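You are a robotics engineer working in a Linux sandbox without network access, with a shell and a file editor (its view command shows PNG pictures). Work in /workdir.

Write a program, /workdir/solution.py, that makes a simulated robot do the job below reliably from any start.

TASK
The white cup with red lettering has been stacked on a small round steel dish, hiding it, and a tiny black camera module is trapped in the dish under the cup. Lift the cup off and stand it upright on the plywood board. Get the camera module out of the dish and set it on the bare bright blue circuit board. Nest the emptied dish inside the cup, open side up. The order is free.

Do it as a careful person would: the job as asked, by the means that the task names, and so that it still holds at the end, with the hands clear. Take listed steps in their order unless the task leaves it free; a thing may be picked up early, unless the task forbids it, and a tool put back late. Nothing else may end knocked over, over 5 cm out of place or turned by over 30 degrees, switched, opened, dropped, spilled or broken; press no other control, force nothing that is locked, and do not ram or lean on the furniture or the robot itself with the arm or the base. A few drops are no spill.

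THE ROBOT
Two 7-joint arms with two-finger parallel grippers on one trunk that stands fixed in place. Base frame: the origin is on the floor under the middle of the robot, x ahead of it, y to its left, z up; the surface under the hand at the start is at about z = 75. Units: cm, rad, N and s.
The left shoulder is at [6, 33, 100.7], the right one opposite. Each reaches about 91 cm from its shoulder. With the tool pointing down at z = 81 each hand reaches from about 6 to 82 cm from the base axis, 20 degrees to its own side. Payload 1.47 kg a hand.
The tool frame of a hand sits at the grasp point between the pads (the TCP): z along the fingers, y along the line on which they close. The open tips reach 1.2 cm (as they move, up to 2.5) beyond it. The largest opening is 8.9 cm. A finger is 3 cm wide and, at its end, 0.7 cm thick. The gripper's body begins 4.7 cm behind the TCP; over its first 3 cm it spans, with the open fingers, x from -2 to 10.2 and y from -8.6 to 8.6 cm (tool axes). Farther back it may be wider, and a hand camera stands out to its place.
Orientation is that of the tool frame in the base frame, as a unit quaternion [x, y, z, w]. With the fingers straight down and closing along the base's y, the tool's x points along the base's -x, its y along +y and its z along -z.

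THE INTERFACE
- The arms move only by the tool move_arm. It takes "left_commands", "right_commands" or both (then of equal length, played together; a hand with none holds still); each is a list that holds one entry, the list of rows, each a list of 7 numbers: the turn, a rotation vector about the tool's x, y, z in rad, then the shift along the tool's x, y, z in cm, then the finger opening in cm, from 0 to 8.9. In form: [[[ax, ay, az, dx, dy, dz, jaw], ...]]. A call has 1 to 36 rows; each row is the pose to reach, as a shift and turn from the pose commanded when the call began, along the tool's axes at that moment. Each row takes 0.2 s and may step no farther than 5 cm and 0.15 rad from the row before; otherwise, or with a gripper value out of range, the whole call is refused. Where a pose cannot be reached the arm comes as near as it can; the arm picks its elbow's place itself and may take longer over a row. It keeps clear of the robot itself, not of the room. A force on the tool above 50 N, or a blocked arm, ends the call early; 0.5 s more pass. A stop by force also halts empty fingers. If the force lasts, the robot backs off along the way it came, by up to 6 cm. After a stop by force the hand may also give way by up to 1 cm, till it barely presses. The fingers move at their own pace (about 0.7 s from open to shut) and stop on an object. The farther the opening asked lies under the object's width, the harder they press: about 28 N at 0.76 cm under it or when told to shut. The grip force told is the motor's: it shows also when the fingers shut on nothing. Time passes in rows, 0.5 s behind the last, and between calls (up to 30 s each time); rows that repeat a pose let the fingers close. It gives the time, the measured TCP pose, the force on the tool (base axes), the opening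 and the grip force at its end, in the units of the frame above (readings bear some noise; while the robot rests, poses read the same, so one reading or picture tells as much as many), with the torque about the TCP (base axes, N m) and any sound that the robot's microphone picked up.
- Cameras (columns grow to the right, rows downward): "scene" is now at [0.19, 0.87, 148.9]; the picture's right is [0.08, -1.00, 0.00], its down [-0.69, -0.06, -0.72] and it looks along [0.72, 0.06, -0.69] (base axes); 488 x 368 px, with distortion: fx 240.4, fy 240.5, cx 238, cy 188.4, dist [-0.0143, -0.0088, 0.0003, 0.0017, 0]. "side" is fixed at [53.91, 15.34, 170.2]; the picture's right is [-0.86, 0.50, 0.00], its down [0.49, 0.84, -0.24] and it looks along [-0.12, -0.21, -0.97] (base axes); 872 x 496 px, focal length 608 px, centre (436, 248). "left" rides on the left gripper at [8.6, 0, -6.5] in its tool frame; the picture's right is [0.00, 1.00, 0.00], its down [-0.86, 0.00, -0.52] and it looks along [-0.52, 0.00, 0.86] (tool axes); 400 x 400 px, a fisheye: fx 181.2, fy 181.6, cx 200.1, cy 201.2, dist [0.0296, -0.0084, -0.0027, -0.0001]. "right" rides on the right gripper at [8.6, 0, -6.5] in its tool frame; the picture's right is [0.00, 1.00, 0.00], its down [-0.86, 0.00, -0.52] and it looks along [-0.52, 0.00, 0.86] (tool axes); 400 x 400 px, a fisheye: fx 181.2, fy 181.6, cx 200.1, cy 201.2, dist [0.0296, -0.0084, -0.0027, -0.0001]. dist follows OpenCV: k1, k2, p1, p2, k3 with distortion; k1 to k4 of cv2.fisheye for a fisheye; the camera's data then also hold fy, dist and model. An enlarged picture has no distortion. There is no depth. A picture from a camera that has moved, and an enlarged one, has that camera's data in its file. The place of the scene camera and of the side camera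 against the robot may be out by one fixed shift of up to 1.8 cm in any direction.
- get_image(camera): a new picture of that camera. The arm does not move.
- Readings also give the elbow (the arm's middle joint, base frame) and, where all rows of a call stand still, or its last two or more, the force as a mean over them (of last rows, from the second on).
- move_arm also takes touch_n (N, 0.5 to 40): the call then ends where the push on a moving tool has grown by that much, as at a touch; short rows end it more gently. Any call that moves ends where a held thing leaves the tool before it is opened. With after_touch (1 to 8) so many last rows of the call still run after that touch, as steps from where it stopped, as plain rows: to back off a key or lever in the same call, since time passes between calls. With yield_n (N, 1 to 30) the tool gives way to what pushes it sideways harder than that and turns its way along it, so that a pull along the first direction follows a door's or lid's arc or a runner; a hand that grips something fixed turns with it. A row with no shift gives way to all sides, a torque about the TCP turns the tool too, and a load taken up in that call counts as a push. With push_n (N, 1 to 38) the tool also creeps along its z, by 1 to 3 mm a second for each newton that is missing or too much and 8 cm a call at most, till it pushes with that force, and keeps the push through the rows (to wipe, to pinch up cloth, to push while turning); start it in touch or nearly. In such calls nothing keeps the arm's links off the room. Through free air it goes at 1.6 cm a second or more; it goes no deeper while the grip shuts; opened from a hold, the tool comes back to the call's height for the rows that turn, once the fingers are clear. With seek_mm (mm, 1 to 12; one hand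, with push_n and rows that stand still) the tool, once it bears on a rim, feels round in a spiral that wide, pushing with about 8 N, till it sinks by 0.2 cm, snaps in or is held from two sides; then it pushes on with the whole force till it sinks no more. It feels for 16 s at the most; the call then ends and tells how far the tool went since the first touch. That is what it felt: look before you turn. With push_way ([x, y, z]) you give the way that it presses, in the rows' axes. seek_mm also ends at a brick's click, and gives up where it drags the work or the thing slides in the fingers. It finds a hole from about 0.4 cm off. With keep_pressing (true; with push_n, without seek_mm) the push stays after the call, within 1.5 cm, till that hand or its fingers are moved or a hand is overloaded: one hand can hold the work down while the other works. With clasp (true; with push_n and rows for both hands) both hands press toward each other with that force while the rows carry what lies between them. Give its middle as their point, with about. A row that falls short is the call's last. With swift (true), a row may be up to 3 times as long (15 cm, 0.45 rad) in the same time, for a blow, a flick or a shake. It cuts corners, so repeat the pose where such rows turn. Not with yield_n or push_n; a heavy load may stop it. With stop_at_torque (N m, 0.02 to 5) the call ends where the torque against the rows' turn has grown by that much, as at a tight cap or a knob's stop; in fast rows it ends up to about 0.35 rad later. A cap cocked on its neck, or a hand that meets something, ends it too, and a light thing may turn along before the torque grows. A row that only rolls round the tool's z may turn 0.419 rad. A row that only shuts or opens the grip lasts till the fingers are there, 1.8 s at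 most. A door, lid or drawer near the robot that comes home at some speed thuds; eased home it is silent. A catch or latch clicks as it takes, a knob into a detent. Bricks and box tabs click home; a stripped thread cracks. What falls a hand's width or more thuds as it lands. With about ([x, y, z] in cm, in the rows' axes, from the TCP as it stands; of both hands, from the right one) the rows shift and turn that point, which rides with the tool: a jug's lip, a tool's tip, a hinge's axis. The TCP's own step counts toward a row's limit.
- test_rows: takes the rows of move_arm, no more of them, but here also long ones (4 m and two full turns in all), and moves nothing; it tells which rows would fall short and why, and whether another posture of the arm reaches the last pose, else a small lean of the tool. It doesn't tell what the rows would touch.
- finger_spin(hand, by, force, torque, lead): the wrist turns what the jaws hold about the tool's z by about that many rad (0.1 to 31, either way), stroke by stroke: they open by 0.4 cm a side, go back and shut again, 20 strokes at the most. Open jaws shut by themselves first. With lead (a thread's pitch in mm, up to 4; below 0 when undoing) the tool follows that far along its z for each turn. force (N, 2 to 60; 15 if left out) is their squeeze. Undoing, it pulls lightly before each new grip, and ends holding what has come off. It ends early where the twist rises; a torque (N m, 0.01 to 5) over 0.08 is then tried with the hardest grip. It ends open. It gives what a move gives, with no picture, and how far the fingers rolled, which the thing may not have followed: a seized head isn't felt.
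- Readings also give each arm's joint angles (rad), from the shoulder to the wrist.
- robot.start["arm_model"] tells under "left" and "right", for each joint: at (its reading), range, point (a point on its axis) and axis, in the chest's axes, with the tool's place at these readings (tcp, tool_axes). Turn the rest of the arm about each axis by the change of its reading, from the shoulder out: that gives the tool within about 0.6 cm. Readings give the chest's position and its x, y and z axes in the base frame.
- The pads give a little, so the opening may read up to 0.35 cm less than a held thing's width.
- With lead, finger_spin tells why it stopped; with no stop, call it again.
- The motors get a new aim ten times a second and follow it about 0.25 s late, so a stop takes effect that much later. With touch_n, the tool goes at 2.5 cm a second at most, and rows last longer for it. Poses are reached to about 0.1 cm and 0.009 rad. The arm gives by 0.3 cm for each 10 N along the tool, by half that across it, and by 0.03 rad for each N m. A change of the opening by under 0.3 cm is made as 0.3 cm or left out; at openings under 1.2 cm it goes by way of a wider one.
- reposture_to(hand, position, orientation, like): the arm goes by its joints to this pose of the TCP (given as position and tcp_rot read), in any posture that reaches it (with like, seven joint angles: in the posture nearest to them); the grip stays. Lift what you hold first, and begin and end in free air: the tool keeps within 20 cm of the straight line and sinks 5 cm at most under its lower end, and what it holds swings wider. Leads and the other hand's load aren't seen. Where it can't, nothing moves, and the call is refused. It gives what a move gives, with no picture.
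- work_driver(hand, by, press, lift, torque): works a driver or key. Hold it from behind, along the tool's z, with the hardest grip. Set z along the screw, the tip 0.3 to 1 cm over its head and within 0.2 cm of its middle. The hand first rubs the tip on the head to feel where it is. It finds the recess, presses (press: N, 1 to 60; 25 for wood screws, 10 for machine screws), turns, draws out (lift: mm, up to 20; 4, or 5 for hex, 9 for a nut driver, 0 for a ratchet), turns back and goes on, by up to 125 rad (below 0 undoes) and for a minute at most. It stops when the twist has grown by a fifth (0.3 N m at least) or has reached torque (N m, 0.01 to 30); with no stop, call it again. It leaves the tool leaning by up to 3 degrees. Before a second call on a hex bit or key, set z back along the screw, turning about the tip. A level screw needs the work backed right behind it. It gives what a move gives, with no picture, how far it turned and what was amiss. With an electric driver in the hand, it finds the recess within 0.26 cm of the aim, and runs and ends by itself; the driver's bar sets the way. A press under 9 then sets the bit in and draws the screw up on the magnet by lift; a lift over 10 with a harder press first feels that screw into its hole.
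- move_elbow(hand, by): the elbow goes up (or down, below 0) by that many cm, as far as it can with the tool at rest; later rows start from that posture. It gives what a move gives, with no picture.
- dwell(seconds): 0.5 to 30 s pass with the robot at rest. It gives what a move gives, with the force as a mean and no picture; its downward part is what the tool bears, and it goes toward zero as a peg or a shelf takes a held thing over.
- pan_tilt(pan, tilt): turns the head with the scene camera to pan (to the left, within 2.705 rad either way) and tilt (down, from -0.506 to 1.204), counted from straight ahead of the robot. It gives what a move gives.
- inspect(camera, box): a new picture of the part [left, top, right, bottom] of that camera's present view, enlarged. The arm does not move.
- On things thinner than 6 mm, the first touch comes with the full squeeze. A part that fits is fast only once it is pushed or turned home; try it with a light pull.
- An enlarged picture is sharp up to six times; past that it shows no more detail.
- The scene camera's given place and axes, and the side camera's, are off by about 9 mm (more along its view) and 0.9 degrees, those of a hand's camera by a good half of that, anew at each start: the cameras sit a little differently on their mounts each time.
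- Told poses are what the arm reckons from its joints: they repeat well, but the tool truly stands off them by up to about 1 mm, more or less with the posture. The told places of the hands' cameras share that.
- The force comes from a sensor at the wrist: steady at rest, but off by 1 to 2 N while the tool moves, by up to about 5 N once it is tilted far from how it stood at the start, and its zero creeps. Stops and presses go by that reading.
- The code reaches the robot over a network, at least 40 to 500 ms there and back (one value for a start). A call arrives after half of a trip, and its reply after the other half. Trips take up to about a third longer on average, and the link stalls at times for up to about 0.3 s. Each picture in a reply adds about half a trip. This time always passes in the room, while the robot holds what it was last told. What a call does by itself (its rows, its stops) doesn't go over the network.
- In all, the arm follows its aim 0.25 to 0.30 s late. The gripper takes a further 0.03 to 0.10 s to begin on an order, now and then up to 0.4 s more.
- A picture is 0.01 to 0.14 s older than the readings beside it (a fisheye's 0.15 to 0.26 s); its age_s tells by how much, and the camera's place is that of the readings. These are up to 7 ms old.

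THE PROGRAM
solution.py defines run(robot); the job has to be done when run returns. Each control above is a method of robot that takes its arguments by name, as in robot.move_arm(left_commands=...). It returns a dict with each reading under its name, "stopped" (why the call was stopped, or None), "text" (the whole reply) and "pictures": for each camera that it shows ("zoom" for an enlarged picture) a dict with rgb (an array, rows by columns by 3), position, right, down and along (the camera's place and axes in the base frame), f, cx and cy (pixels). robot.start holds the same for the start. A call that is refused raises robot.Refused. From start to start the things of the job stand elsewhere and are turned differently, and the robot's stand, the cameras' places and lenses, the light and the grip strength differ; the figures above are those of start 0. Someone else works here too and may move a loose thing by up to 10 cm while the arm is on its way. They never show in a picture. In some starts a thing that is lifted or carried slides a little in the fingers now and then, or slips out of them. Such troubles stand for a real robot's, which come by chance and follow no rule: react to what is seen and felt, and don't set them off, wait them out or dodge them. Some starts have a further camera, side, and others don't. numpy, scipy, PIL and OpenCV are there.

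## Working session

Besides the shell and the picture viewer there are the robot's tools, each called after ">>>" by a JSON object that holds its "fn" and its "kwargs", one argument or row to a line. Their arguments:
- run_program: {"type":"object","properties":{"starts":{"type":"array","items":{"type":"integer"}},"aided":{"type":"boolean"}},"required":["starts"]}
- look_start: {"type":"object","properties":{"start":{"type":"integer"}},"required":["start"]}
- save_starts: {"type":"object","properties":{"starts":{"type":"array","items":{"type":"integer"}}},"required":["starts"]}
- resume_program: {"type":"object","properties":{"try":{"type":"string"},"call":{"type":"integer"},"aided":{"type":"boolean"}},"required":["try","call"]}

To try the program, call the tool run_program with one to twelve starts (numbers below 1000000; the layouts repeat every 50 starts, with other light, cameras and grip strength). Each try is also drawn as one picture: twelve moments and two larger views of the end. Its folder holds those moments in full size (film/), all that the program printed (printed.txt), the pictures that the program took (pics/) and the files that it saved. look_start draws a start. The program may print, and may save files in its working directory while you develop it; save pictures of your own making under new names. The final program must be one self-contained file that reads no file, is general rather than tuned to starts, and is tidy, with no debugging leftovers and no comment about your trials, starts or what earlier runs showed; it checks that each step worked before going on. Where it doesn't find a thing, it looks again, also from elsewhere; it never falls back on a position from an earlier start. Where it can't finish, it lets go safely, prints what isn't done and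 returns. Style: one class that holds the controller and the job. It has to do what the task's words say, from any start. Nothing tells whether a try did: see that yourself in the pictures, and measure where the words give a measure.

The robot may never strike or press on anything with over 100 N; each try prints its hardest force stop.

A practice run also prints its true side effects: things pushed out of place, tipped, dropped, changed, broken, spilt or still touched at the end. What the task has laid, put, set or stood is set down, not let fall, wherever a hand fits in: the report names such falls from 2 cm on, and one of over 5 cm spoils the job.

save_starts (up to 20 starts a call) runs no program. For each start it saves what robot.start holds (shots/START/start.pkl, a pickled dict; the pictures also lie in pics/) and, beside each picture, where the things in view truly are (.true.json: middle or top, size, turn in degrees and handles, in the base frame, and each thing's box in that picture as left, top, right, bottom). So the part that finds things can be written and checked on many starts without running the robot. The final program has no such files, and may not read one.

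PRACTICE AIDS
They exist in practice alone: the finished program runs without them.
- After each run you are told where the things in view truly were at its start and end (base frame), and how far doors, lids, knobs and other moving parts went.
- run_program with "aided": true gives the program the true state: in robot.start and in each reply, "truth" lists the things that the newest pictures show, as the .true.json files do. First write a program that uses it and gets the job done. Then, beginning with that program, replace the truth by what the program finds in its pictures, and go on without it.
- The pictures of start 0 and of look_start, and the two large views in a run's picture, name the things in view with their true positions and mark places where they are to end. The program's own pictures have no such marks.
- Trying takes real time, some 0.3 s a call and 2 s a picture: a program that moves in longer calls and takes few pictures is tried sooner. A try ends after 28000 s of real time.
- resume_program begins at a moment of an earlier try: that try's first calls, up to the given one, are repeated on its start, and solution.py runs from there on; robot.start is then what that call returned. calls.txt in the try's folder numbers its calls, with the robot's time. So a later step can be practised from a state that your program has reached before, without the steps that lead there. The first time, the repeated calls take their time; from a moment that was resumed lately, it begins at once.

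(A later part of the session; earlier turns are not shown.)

```bash
cd /workdir; ls; ls runs | tail -20; wc -l dev/main.py dev/dbg.py; cat dev/main.py
```

```text
dev
geo.py
geo2.py
logview.py
lst.py
mo.py
mont.py
orth.py
pics
prof.py
runs
shots
solution.py
start0
t1.py
t2.py
t3.py
t4.py
t5.py
t6.py
t7.py
t8.py
t_cal.py
view
009_start0
010_start1
010_start20
011_start1
011_start20
012_start102
012_start154
012_start208
012_start260
012_start322
012_start374
012_start429
012_start480
012_start533
012_start584
012_start641
012_start695
013_start154
014_start154
015_start154
  907 dev/main.py
   40 dev/dbg.py
  947 total
"""Stand the cup on the plywood, set the camera module on the blue board and nest the dish in the cup.

Everything is found with the two hand cameras. Lengths are in cm and angles in rad. A thing's pose is
[x, y, height of its top, direction]. A hand's attitude is a yaw (its camera sits opposite that heading)
and a lean (the level direction in which its fingers point, times the angle from the vertical).
"""

import cv2
import numpy as np
from scipy import ndimage
from scipy.optimize import least_squares
from scipy.spatial.transform import Rotation

TABLE = 75.0
WORK_AREA = np.array([55.0, 5.0]), np.array([42.0, 50.0])
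TRAVEL_Z = TABLE + 20.0
CARRY_Z = TABLE + 2.3
ATTEMPTS = 5

CUP, DISH, MODULE, PLYWOOD, BOARD = "cup", "dish", "camera module", "plywood", "blue board"
HEIGHT = {CUP: 10.5, DISH: 1.4, MODULE: 0.8, PLYWOOD: 0.9, BOARD: 0.3}
RADIUS = {CUP: 4.82, DISH: 3.26}
SIZE = {MODULE: (1.2, 1.2), PLYWOOD: (26.6, 10.8), BOARD: (8.4, 4.4)}
FLOOR = 0.4
DISH_FLOOR_RADIUS = 2.45

SIDE = {"left": 1, "right": -1}
UPRIGHT = np.zeros(2)
WRIST = 0.75 * np.pi
TIP = 2.5
PAD = 1.5
EMPTY = 0.25
# The undersides of the gripper in its tool frame: x from, x to, half width, z.
GRIPPER = np.array([(x, y, z)
                    for x0, x1, half, z in ((-PAD, PAD, 1.9, TIP), (-2, 2, 3.5, -0.5), (-2.5, 2.5, 7, -3),
                                            (0, 11, 3.5, -4), (-5, 5, 7, -7))
                    for x in np.linspace(x0, x1, 5) for y in np.linspace(-half, half, 7)])
# Where each hand's camera surveys from: x, y to its own side, height over the table, wrist angle.
SURVEY = ((36, 20, 36, 1.05), (52, 6, 32, 2.1), (70, 10, 30, 3.3), (50, 26, 27, 4.55))


class Job:
    def __init__(self, robot):
        self.robot = robot
        self.state = dict(robot.start)
        self.hand = "left"
        self.jaw = {hand: 0.0 for hand in SIDE}
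        self.load = None
        self.things = {}
        self.surveyed, self.looks, self.heights = [], [], None
        self.area = self.grid(*WORK_AREA, 0.3)
        self.mount = {hand: np.zeros(6) for hand in SIDE}
        self.white = {hand: np.ones(3) for hand in SIDE}
        self.nominal, self.shoulder = {}, {}
        for hand in SIDE:
            picture, model = robot.start["pictures"][hand], robot.start["arm_model"][hand]
            position, rotation = self.pose(hand)
            self.nominal[hand] = (rotation.inv().apply(picture["position"] - position),
                                  rotation.inv().apply([picture["right"], picture["down"], picture["along"]]))
            joints = np.array(model["point"])
            axis, tool = np.array(model["tool_axes"])[:, 2], model["tcp"] - joints[5]
            self.shoulder[hand] = joints[1] + robot.start["chest position"]
            self.arm_length = np.linalg.norm(joints[3] - joints[1]) + np.linalg.norm(joints[5] - joints[3])
            self.tool_length, self.wrist_offset = abs(tool @ axis), np.linalg.norm(np.cross(tool, axis))

    # Geometry

    @staticmethod
    def heading(angle):
        return np.stack([np.cos(angle), np.sin(angle)], -1)

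    @staticmethod
    def distance(a, b):
        return np.linalg.norm(np.asarray(a)[..., :2] - np.asarray(b)[..., :2], axis=-1)

    @staticmethod
    def ramp(value, low, high):
        return np.clip((value - low) / (high - low), 0, 1)

    @staticmethod
    def grid(centre, half, cell):
        steps = [np.arange(-round(h / cell), round(h / cell) + 1) * cell for h in np.broadcast_to(half, 2)]
        return np.stack(np.meshgrid(*steps, indexing="ij"), -1) + centre[:2]

    @staticmethod
    def orientation(yaw, lean=UPRIGHT):
        return (Rotation.from_rotvec([lean[1], -lean[0], 0]) * Rotation.from_rotvec([0, 0, yaw])
                * Rotation.from_quat([0, 1, 0, 0]))

    def inset(self, pose, size, xy):
        """How far points lie inside a rectangle."""
        offsets = xy[..., :2] - pose[:2]
        return np.minimum(size[0] / 2 - np.abs(offsets @ self.heading(pose[3])),
                          size[1] / 2 - np.abs(offsets @ self.heading(pose[3] + np.pi / 2)))

    # The arms

    def call(self, control, **arguments):
        reply = getattr(self.robot, control)(**arguments)
        self.state.update(reply)
        return reply

    def pose(self, hand=None):
        hand = hand or self.hand
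        return np.array(self.state[hand + "_position"], float), Rotation.from_quat(self.state[hand + "_tcp_rot"])

    def opening(self):
        return self.state[self.hand + "_opening"]

    def bearing(self, point):
        return np.arctan2(*(point[:2] - self.shoulder[self.hand][:2])[::-1])

    def yaw_at(self, point, wrist=WRIST):
        """The yaw at a point for a wrist angle from 0 to 2 pi, which is about the last joint's range."""
        return self.bearing(point) + SIDE[self.hand] * wrist

    def attitude(self):
        position, rotation = self.pose()
        axis = rotation.apply([0, 0, 1])
        sideways = max(np.hypot(*axis[:2]), 1e-9)
        lean = axis[:2] / sideways * np.arctan2(sideways, -axis[2])
        across = (Rotation.from_rotvec([-lean[1], lean[0], 0]) * rotation).apply([0, 1, 0])
        yaw = np.arctan2(-across[0], across[1])
        expected = self.yaw_at(position, np.pi + self.state[self.hand + "_joint angles"][6])
        return yaw + 2 * np.pi * round((expected - yaw) / (2 * np.pi)), lean

    def slack(self, position, lean=UPRIGHT, hand=None):
        """How far a tool position lies within the arm's reach, neither stretched nor folded."""
        shoulder = self.shoulder[hand or self.hand]
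        axis = self.orientation(0, lean).apply([0, 0, 1])
        flange = position - self.tool_length * axis - shoulder
        along = flange @ axis
        across = np.linalg.norm(flange - along * axis) - self.wrist_offset
        return min(self.arm_length - 2.2 - np.hypot(along, across), self.distance(position, shoulder) - 23)

    def send(self, rows, **options):
        rows = [[float(value) for value in row] + [self.jaw[self.hand]] for row in rows]
        stopped = self.call("move_arm", **{self.hand + "_commands": [rows]}, **options)["stopped"]
        if self.load and self.opening() < EMPTY:
            raise RuntimeError(f"the {self.load['name']} is not in the fingers")
        if stopped and not options:
            raise RuntimeError(stopped)
        return bool(stopped)

    def move(self, position, yaw=None, lean=None, step=4.0, **options):
        """Move in a straight line and settle; with touch_n, tells whether something was touched."""
        yaw = self.attitude()[0] if yaw is None else yaw
        lean = self.attitude()[1] if lean is None else lean
        for _ in range(12):
            start, rotation = self.pose()
            yaw0, lean0 = self.attitude()
            turn = abs(yaw - yaw0) + np.linalg.norm(lean - lean0)
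            count = int(max(1, np.ceil(np.linalg.norm(position - start) / step), np.ceil(turn / 0.12)))
            rows = []
            for t in np.arange(1, min(count, 24 if turn > 2.8 else 34) + 1) / count:
                goal = self.orientation(yaw0 + t * (yaw - yaw0), lean0 + t * (lean - lean0))
                rows.append([*(rotation.inv() * goal).as_rotvec(), *rotation.inv().apply(t * (position - start))])
            last = len(rows) == count
            touched = self.send(rows + rows[-1:] * 2 * last, **options)
            if touched or last:
                return touched
        raise RuntimeError("the arm does not follow")

    def settle(self, position, yaw, lean=UPRIGHT, step=4.0):
        """Move exactly to a pose in free air."""
        for _ in range(2):
            if np.linalg.norm(self.pose()[0] - position) > 0.12 or abs(self.attitude()[0] - yaw) > 0.02 \
                    or np.linalg.norm(self.attitude()[1] - lean) > 0.012:
                self.move(position, yaw, lean, step)
        if np.linalg.norm(self.pose()[0] - position) > 0.5:
            raise RuntimeError("the arm falls short")

    def rise(self, z=TRAVEL_Z):
        position = self.pose()[0]
        if position[2] < z - 0.3:
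            self.move(np.r_[position[:2], z], step=1.5 if self.load else 4.0)

    def raise_elbow(self):
        """Bring the elbow back over the line from shoulder to hand, where the first joint has room."""
        joints = list(self.state[self.hand + "_joint angles"])
        if abs(joints[2]) > 0.55:
            position, rotation = self.pose()
            wrist = SIDE[self.hand] * (self.attitude()[0] - self.bearing(position))
            joints[0], joints[2], joints[4], joints[6] = -SIDE[self.hand] * self.bearing(position), 0, 0, wrist - np.pi
            try:
                self.call("reposture_to", hand=self.hand, position=position.tolist(),
                          orientation=rotation.as_quat().tolist(), like=[float(angle) for angle in joints])
            except self.robot.Refused:
                print("The elbow stays where it is.")

    def travel(self, position, yaw, lean=UPRIGHT):
        """Go to a pose over the top of everything on the table."""
        step = 2.0 if self.load else 4.0
        above = np.r_[position[:2], max(position[2], TRAVEL_Z)]
        while self.slack(above, lean) < -1 and self.distance(above, self.shoulder[self.hand]) > 40:
            above[:2] -= 0.5 * self.heading(self.bearing(above))
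        if self.distance(self.pose()[0], position) > 0.5 or abs(self.attitude()[0] - yaw) > 0.05:
            self.rise()
            self.move(above, yaw, lean, step)
            if not self.load:
                self.raise_elbow()
        self.settle(position, yaw, lean, step)

    def lower(self, position, beyond, touch, step=0.12):
        """Feel down to a position and a little beyond; gives how far above it something was touched, or None."""
        yaw, lean = self.attitude()
        if self.pose()[0][2] > position[2] + 1.2:
            self.move(position + [0, 0, 0.8], yaw, lean, 0.5, touch_n=max(touch, 2))
        for _ in range(4):
            before = self.pose()[0][2]
            if not self.move(position - [0, 0, beyond], yaw, lean, step, touch_n=touch):
                return None
            z = self.pose()[0][2]
            if z < position[2] + 0.35 or before - z < 0.15:
                break
        return z - position[2]

    def set_jaw(self, opening):
        self.jaw[self.hand] = float(opening)
        self.send([np.zeros(6)] * 2)

    def park(self):
        position = np.array([34.0, SIDE[self.hand] * 42, TABLE + 37])
        if self.distance(self.pose()[0], position) > 2:
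            self.travel(position, self.yaw_at(position))

    def take(self, hand):
        if hand != self.hand:
            self.park()
            self.hand = hand

    def take_hand_for(self, *names):
        """Work with the hand that reaches these things best, keeping the present one if it does well."""
        def margin(hand):
            worst = min(self.slack(np.r_[self.things[name][:2], TRAVEL_Z], hand=hand) for name in names)
            return min(worst, 4) + 0.5 * (hand == self.hand)
        self.take(max(SIDE, key=margin))

    # The cameras

    def view(self, picture):
        position, rotation = self.pose()
        rgb = picture["rgb"].astype(np.float32)
        brightness = rgb.max(-1)
        return dict(picture, rgb=rgb, level=np.percentile(brightness[brightness > min(20, brightness.mean())], 60),
                    hand=self.hand, tcp=position, rotation=rotation, opening=self.opening())

    def look(self):
        view = self.view(self.call("get_image", camera=self.hand)["pictures"][self.hand])
        self.looks = self.looks[-7:] + [view]
        return view

    def zoom(self, pose, radius):
        """An enlarged view of a circle around a thing."""
        whole = self.view(self.robot.start["pictures"][self.hand])
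        ring = np.c_[pose[:2] + radius * self.heading(np.arange(16) * np.pi / 8), np.full(16, pose[2])]
        pixels = np.stack(self.project(whole, ring)[:2], -1)
        half = np.clip(np.ptp(pixels, axis=0).max() / 2, 34, 120)
        middle = np.clip((pixels.min(0) + pixels.max(0)) / 2, half, np.array(whole["rgb"].shape[1::-1]) - half)
        box = [int(edge) for edge in (*(middle - half), *(middle + half))]
        return self.view(self.call("inspect", camera=self.hand, box=box)["pictures"]["zoom"])

    def hover(self, point):
        """Bring the camera straight above a point, or as near to that as the arm reaches."""
        for wrist, tilt in ((WRIST, 0), (np.pi, 0), (1.0, 0), (np.pi, 0.25), (np.pi, 0.5)):
            yaw = self.yaw_at(point, wrist)
            lean = -tilt * self.heading(yaw)
            position = np.r_[point[:2] - self.orientation(yaw, lean).apply(self.nominal[self.hand][0])[:2], TRAVEL_Z]
            if self.slack(position, lean) >= 0:
                break
        else:
            position[:2] = self.shoulder[self.hand][:2] + self.heading(self.bearing(point)) * 80
            while self.slack(position, lean) < 0:
                position[:2] -= self.heading(self.bearing(point))
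        if np.linalg.norm(self.pose()[0] - position) > 1.5 or abs(self.attitude()[0] - yaw) > 0.1:
            self.travel(position, yaw, lean)

    def camera(self, view, mount=None):
        """Place and axes (rows: right, down, along) of the camera that took a view."""
        mount = self.mount[view["hand"]] if mount is None else mount
        place, axes = self.nominal[view["hand"]]
        return (view["tcp"] + view["rotation"].apply(place + mount[:3]),
                (view["rotation"] * Rotation.from_rotvec(mount[3:])).apply(axes))

    def project(self, view, points):
        """Column, row and angle off the camera's axis of points in a view."""
        place, axes = self.camera(view)
        x, y, z = np.moveaxis((points - place) @ axes.T, -1, 0)
        radius = np.hypot(x, y) + 1e-9
        angle = np.arctan2(radius, z)
        if view.get("model") == "fisheye":
            scale = angle * np.polyval([*view["dist"][::-1], 1], angle ** 2) / radius
        else:
            scale = 1 / np.maximum(z, 1e-3)
        return view["f"] * scale * x + view["cx"], view.get("fy", view["f"]) * scale * y + view["cy"], angle

    def hidden(self, view, points):
        """Which points the gripper hides from its own camera."""
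        to_tool = view["rotation"].as_matrix()
        place = (self.camera(view)[0] - view["tcp"]) @ to_tool
        ray = (points - view["tcp"]) @ to_tool - place
        reach = (PAD - place[0]) / np.minimum(ray[..., 0], -1e-6)
        y, z = np.abs(place[1] + reach * ray[..., 1]), place[2] + reach * ray[..., 2]
< truncated lines 352-660 >
...    cells = (xy[..., :2] - self.area[0, 0]) / (self.area[1, 1] - self.area[0, 0])
        return ndimage.map_coordinates(plan, np.moveaxis(cells, -1, 0), order=0)

    def height_at(self, points):
        heights = np.maximum(self.lookup(self.heights, points), TABLE)
        for name in (PLYWOOD, BOARD):
            heights[self.inset(self.things[name], SIZE[name], points) > -0.7] = self.things[name][2]
        if not self.load or self.load["name"] != CUP:
            heights[self.distance(points, self.things[CUP]) < RADIUS[CUP] + 1] = self.things[CUP][2]
        return heights

    def easiest(self, options, wrist=WRIST):
        """Of some (position, yaw, lean), the one that is in reach, clear of everything and least awkward."""
        def cost(option):
            position, yaw, lean = option
            points = position + self.orientation(yaw, lean).apply(GRIPPER)
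            slack = min(self.slack(position, lean), self.slack(position + [0, 0, 4], lean))
            twist = SIDE[self.hand] * (yaw - self.bearing(position))
            return (np.maximum(self.height_at(points) - points[:, 2], 0).sum() + 20 * max(0, -slack) + 3 * np.linalg.norm(lean)
                    + 0.1 * abs(twist - wrist) + 200 * max(0, abs(twist - np.pi) - 2.45))
        return min(options, key=cost)

    def yaws_at(self, point):
        return self.yaw_at(point, np.arange(3, 22) * np.pi / 12)

    def carry(self, position, yaw, lean=UPRIGHT):
        """Carry the load to above a position, as low as the things on the way allow."""
        start, (yaw0, lean0) = self.pose()[0], self.attitude()
        shape, z = np.r_[GRIPPER, self.load["underside"]], position[2]
        for t in np.linspace(0, 1, 30):
            points = self.orientation(yaw0 + t * (yaw - yaw0), lean0 + t * (lean - lean0)).apply(shape)
            points[:, :2] += start[:2] + t * (position[:2] - start[:2])
            z = max(z, np.max(np.maximum(self.height_at(points) + 0.6, CARRY_Z) - points[:, 2]))
        if start[2] > z + 4:
            return self.travel(np.r_[position[:2], z], yaw, lean)
        if start[2] < z - 0.2:
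            self.move(np.r_[start[:2], z], step=0.6)
        self.settle(np.r_[position[:2], z], yaw, lean, step=1.6)

    # Handling

    def grip(self, name, widths, underside):
        """Shut the fingers on a thing, whose underside is given in the base frame, and check its width."""
        position, rotation = self.pose()
        opening = self.jaw[self.hand]
        self.set_jaw(0)
        if not widths[0] < self.opening() < widths[1]:
            self.set_jaw(opening)
            raise RuntimeError(f"the fingers missed the {name}")
        self.load = {"name": name, "from": (position, *self.attitude()), "jaw": opening,
                     "middle": rotation.inv().apply(self.things[name][:3] - position),
                     "underside": rotation.inv().apply(underside - position)}

    def release(self, opening):
        """Open the fingers and note where the load is left."""
        position, rotation = self.pose()
        self.things[self.load["name"]][:2] = (position + rotation.apply(self.load["middle"]))[:2]
        self.load = None
        self.set_jaw(opening)

    def let_go(self):
        """Get clear after a mishap; what is still in the fingers is set back where it was taken."""
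        if self.load and self.opening() > EMPTY:
            try:
                position, yaw, lean = self.load["from"]
                self.travel(position + [0, 0, 4], yaw, lean)
                self.lower(position, 0.5, 2)
            except RuntimeError as trouble:
                print(f"While setting it back, {trouble}.")
        if self.load:
            self.release(self.load["jaw"] if self.opening() > EMPTY else 0)
        self.rise()

    def disc(self, middle, radius, z):
        xy = np.concatenate([middle[:2] + r * self.heading(np.arange(16) * np.pi / 8) for r in (radius / 2, radius)])
        return np.c_[xy, np.full(len(xy), z)]

    def outward(self, yaw):
        """The level direction from the pinched wall of the cup or dish to its middle."""
        return -SIDE[self.hand] * self.heading(yaw + np.pi / 2)

    def wall_grasps(self, middle, radius, z):
        return [(np.r_[middle[:2] - radius * self.outward(yaw), z], yaw, UPRIGHT) for yaw in self.yaws_at(middle)]

    # The cup

    def cup_on_plywood(self):
        cup, plywood = self.things[CUP], self.things[PLYWOOD]
        return self.inset(plywood, SIZE[PLYWOOD], cup) > 4 and abs(cup[2] - HEIGHT[CUP] - plywood[2]) < 0.6

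    def check_cup(self):
        if self.inset(self.things[PLYWOOD], SIZE[PLYWOOD], self.things[CUP]) < 0:
            return False
        self.take_hand_for(CUP)
        self.locate(PLYWOOD)
        self.locate(CUP)
        return self.cup_on_plywood()

    def cup_place(self, plywood):
        """A place on the plywood's middle line that is in reach and leaves room at the dish and the board."""
        def merit(shift):
            place = plywood[:2] + shift * self.heading(plywood[3])
            room = min(self.distance(place, self.things[DISH]), self.distance(place, self.things[BOARD]), 20)
            return room + 3 * min(self.slack(np.r_[place, TRAVEL_Z]), 3) - 0.2 * abs(shift)
        return plywood[:2] + max(np.linspace(-5, 5, 9), key=merit) * self.heading(plywood[3])

    def stand_cup(self):
        self.take_hand_for(CUP, PLYWOOD)
        self.jaw[self.hand] = 3.5
        self.locate(PLYWOOD)
        self.locate(CUP)
        for cup in self.approaches(CUP):
            if DISH not in self.things or self.distance(cup, self.things[DISH]) < 11 and cup[2] > TABLE + HEIGHT[CUP] + 1.1:
                self.things[DISH] = np.r_[cup[:2], TABLE + HEIGHT[DISH], 0]
                self.things[MODULE] = self.things[DISH].copy()
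            self.map_heights()
            yaw = self.yaw_at(cup, WRIST if self.slack(cup[:3] - np.r_[4.5 * self.outward(self.yaw_at(cup)), 0]) > 0 else np.pi)
            grasp = np.r_[cup[:2] - 4.5 * self.outward(yaw), cup[2] - 0.8]
            self.travel(grasp + [0, 0, 4.8], yaw)
        if (self.lower(grasp, 0, 3, step=0.4) or 0) > 0.5:
            raise RuntimeError("a finger met the cup's rim")
        self.grip(CUP, (0.35, 1.0), self.disc(cup, 4.5, cup[2] - HEIGHT[CUP] - 0.7))
        self.rise(grasp[2] + 1.4)
        for plywood in self.approaches(PLYWOOD):
            z = grasp[2] + plywood[2] + HEIGHT[CUP] - cup[2]
            position, yaw, _ = self.easiest(self.wall_grasps(self.cup_place(plywood), 4.25, z))
            self.carry(position, yaw)
        if self.lower(position, 0.8, 2.5, step=0.2) is None:
            raise RuntimeError("the cup met no support")
        self.release(2.5)
        self.rise()

    # The camera module

    def module_in_dish(self):
        return self.distance(self.things[MODULE], self.things[DISH]) < RADIUS[DISH]

    def module_place(self, board):
        """The clear lane between the parts near the board's middle."""
        return np.r_[board[:2] + 0.45 * self.heading(board[3]), board[2:]]

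    def check_module(self):
        if MODULE not in self.things or self.inset(self.things[BOARD], SIZE[BOARD], self.things[MODULE]) < -1:
            return False
        self.take_hand_for(BOARD)
        place = self.module_place(self.locate(BOARD))
        bare = self.evidence([self.zoom(place, 4)], self.grid(place, 0.9, 0.05), place[2] + 0.6, self.blue)
        if ndimage.uniform_filter(bare, 15)[7:-7, 7:-7].min() < 0.15:
            self.things[MODULE] = place
            return True
        return self.inset(self.things[BOARD], SIZE[BOARD], self.locate(MODULE)) > 0.7

    def fingertip_pose(self, point, support, yaw, tilt, held):
        """The tool pose, tilted to its camera's side, with a point of its frame over a place and the fingertips on a support."""
        lean = -tilt * self.heading(yaw)
        xy = point[:2] - self.orientation(yaw, lean).apply(held)[:2]
        return np.r_[xy, support + TIP * np.cos(tilt) + PAD * np.sin(tilt)], yaw, lean

    def module_setting(self, board, held=None, tilts=np.arange(0, 0.66, 0.05)):
        place = self.module_place(board)
        return self.easiest([self.fingertip_pose(place, board[2], yaw, tilt, self.pad_point(tilt) if held is None else held)
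                             for tilt in tilts for yaw in self.yaws_at(place)], np.pi)

    @staticmethod
    def pad_point(tilt, shift=0.0):
        """Where the pads take the module; a tilted tool takes it near their lower corner."""
        return np.array([np.clip(shift - 3.2 * tilt, -1.1, 0.9), 0, TIP - 0.4])

    def module_grasp(self, module, support, tilt):
        """A grasp square to the module's sides that keeps the fingers on the dish's floor."""
        inward = self.things[DISH][:2] - module[:2] if self.module_in_dish() else np.zeros(2)
        yaws = module[3] + np.pi / 2 * np.arange(-8, 8)
        yaws = [yaw for yaw in yaws if abs(yaw - self.yaw_at(module, np.pi)) < np.pi]
        if np.linalg.norm(inward) > 0.5:
            yaws = [yaw for yaw in yaws if abs(inward @ self.heading(yaw)) >= abs(inward @ self.heading(yaw + np.pi / 2))]
        return self.easiest([self.fingertip_pose(module, support, yaw, tilt, self.pad_point(tilt, inward @ self.heading(yaw)))
                             for yaw in yaws], np.pi)

    def set_module(self):
        if MODULE not in self.things or self.distance(self.things[CUP], self.things[MODULE]) < RADIUS[CUP]:
            raise LookupError("the cup still covers the camera module")
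        self.take_hand_for(MODULE, BOARD)
        self.jaw[self.hand] = 2.2
        self.locate(BOARD)
        self.locate(MODULE)
        self.map_heights()
        tilt = np.linalg.norm(self.module_setting(self.things[BOARD])[2])
        for module in self.approaches(MODULE):
            support = TABLE + FLOOR if self.module_in_dish() else min(self.height_at(module[None])[0], TABLE + 1)
            grasp, yaw, lean = self.module_grasp(module, support, tilt)
            self.travel(grasp + [0, 0, 2.2], yaw, lean)
        height = self.lower(grasp, 0.6, 2) or 0
        if height > 0.55 and self.module_in_dish():
            raise RuntimeError("the fingers did not get down beside the camera module")
        self.move(self.pose()[0] + [0, 0, 0.1])
        self.grip(MODULE, (0.55, 1.8), self.disc(module, 0.9, support - 0.1))
        self.rise(self.pose()[0][2] + 1.8)
        for board in self.approaches(BOARD):
            position, yaw, lean = self.module_setting(board, self.load["middle"], np.arange(tilt, 0.66, 0.05))
            self.carry(position + [0, 0, 2], yaw, lean)
        if self.lower(position, 0.7, 2) is None:
            raise RuntimeError("the camera module met no support")
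        self.release(2.2)
        self.move(self.pose()[0] + [0, 0, 2.5], step=0.8)
        self.rise()

    # The dish

    def check_dish(self):
        """Seen from above, the floor of the nested dish is a bright disc just over the cup's floor."""
        if DISH not in self.things or self.distance(self.things[DISH], self.things[CUP]) > RADIUS[CUP] + 2:
            return False
        self.take_hand_for(CUP)
        cup = self.locate(CUP)
        view, z = self.zoom(cup, 3.5), cup[2] - HEIGHT[CUP] + 2 * FLOOR
        score, pose = self.spot_circle([view], self.grid(cup, 4.2, 0.07), DISH_FLOOR_RADIUS, [z])
        share, pose = self.fit_circle(view, pose, DISH_FLOOR_RADIUS)
        return score > 0.5 and share > 0.7 and abs(pose[2] - z) < 1

    def nest_dish(self):
        if DISH not in self.things or self.module_in_dish():
            raise LookupError("the dish is not empty")
        self.take_hand_for(DISH, CUP)
        self.jaw[self.hand] = 2.2
        self.locate(CUP)
        self.locate(DISH)
        self.map_heights()
        for dish in self.approaches(DISH):
            grasp, yaw, _ = self.easiest(self.wall_grasps(dish, 2.7, dish[2] - HEIGHT[DISH] + FLOOR + TIP))
            self.travel(grasp + [0, 0, 2.2], yaw)
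        height = self.lower(grasp, 0.5, 2) or 0
        if height > 0.7:
            raise RuntimeError("the fingers did not get down over the dish's wall")
        self.move(self.pose()[0] + [0, 0, 0.05])
        self.grip(DISH, (0.4, 1.4), self.disc(dish, RADIUS[DISH], dish[2] - 4))
        cup = self.things[CUP]
        way = self.distance(grasp, cup)
        if way > 20:
            beside = cup[:2] + (grasp[:2] - cup[:2]) * 17 / way
            self.carry(np.r_[beside, grasp[2]], self.yaw_at(beside))
        else:
            self.move(grasp + [0, 0, 4], step=0.6)
        self.rise()
        self.locate(CUP)
        for cup in self.approaches(CUP):
            # The pinched dish hangs aslant; this pose lets it deepest into the cup with the fingers free to open.
            position, yaw, _ = min(self.wall_grasps(cup, 1.3, cup[2] - 3.3), key=lambda pose: abs(pose[1] - self.yaw_at(cup)))
            outward = self.outward(yaw)
            self.settle(np.r_[position[:2], TRAVEL_Z - 1], yaw, -0.09 * outward, step=2)
        height = self.lower(position + [0, 0, 0.2], 1.0, 1.2, step=0.08)
        if height is None or height > 2.5:
            raise RuntimeError("the dish did not go into the cup")
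        inside = self.pose()[0]
        self.move(inside + np.r_[0.1 * outward, 0.2])
        self.release(1.4)
        if self.opening() < 1.2:
            self.move(inside + np.r_[0.4 * outward, 0.8], step=0.2)
            self.set_jaw(1.4)
        self.move(inside + np.r_[0.4 * outward, 2.5], step=0.5)
        self.rise()

    # The job

    def attempt(self, action, check):
        """Repeat an action until its check holds; tells whether it does."""
        for left in range(ATTEMPTS, -1, -1):
            try:
                if check():
                    return True
                if left:
                    action()
            except (RuntimeError, LookupError, self.robot.Refused) as trouble:
                print(f"Trouble: {trouble}.")
                self.let_go()
                if isinstance(trouble, LookupError):
                    break
        return False

    def run(self):
        steps = {"the cup standing on the plywood": (self.stand_cup, self.check_cup),
                 "the camera module on the blue board": (self.set_module, self.check_module),
                 "the dish nested in the cup": (self.nest_dish, self.check_dish)}
        undone = list(steps)
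        try:
            if self.attempt(self.survey, lambda: bool(self.things)):
                # The second round confirms that everything still holds, and mends what does not.
                for _ in range(2):
                    undone = [goal for goal, step in steps.items() if not self.attempt(*step)]
            self.park()
        except (RuntimeError, self.robot.Refused) as trouble:
            print(f"Stopped: {trouble}.")
        print("Not done: " + "; ".join(undone) + "." if undone else "Done.")


def run(robot):
    Job(robot).run()
```

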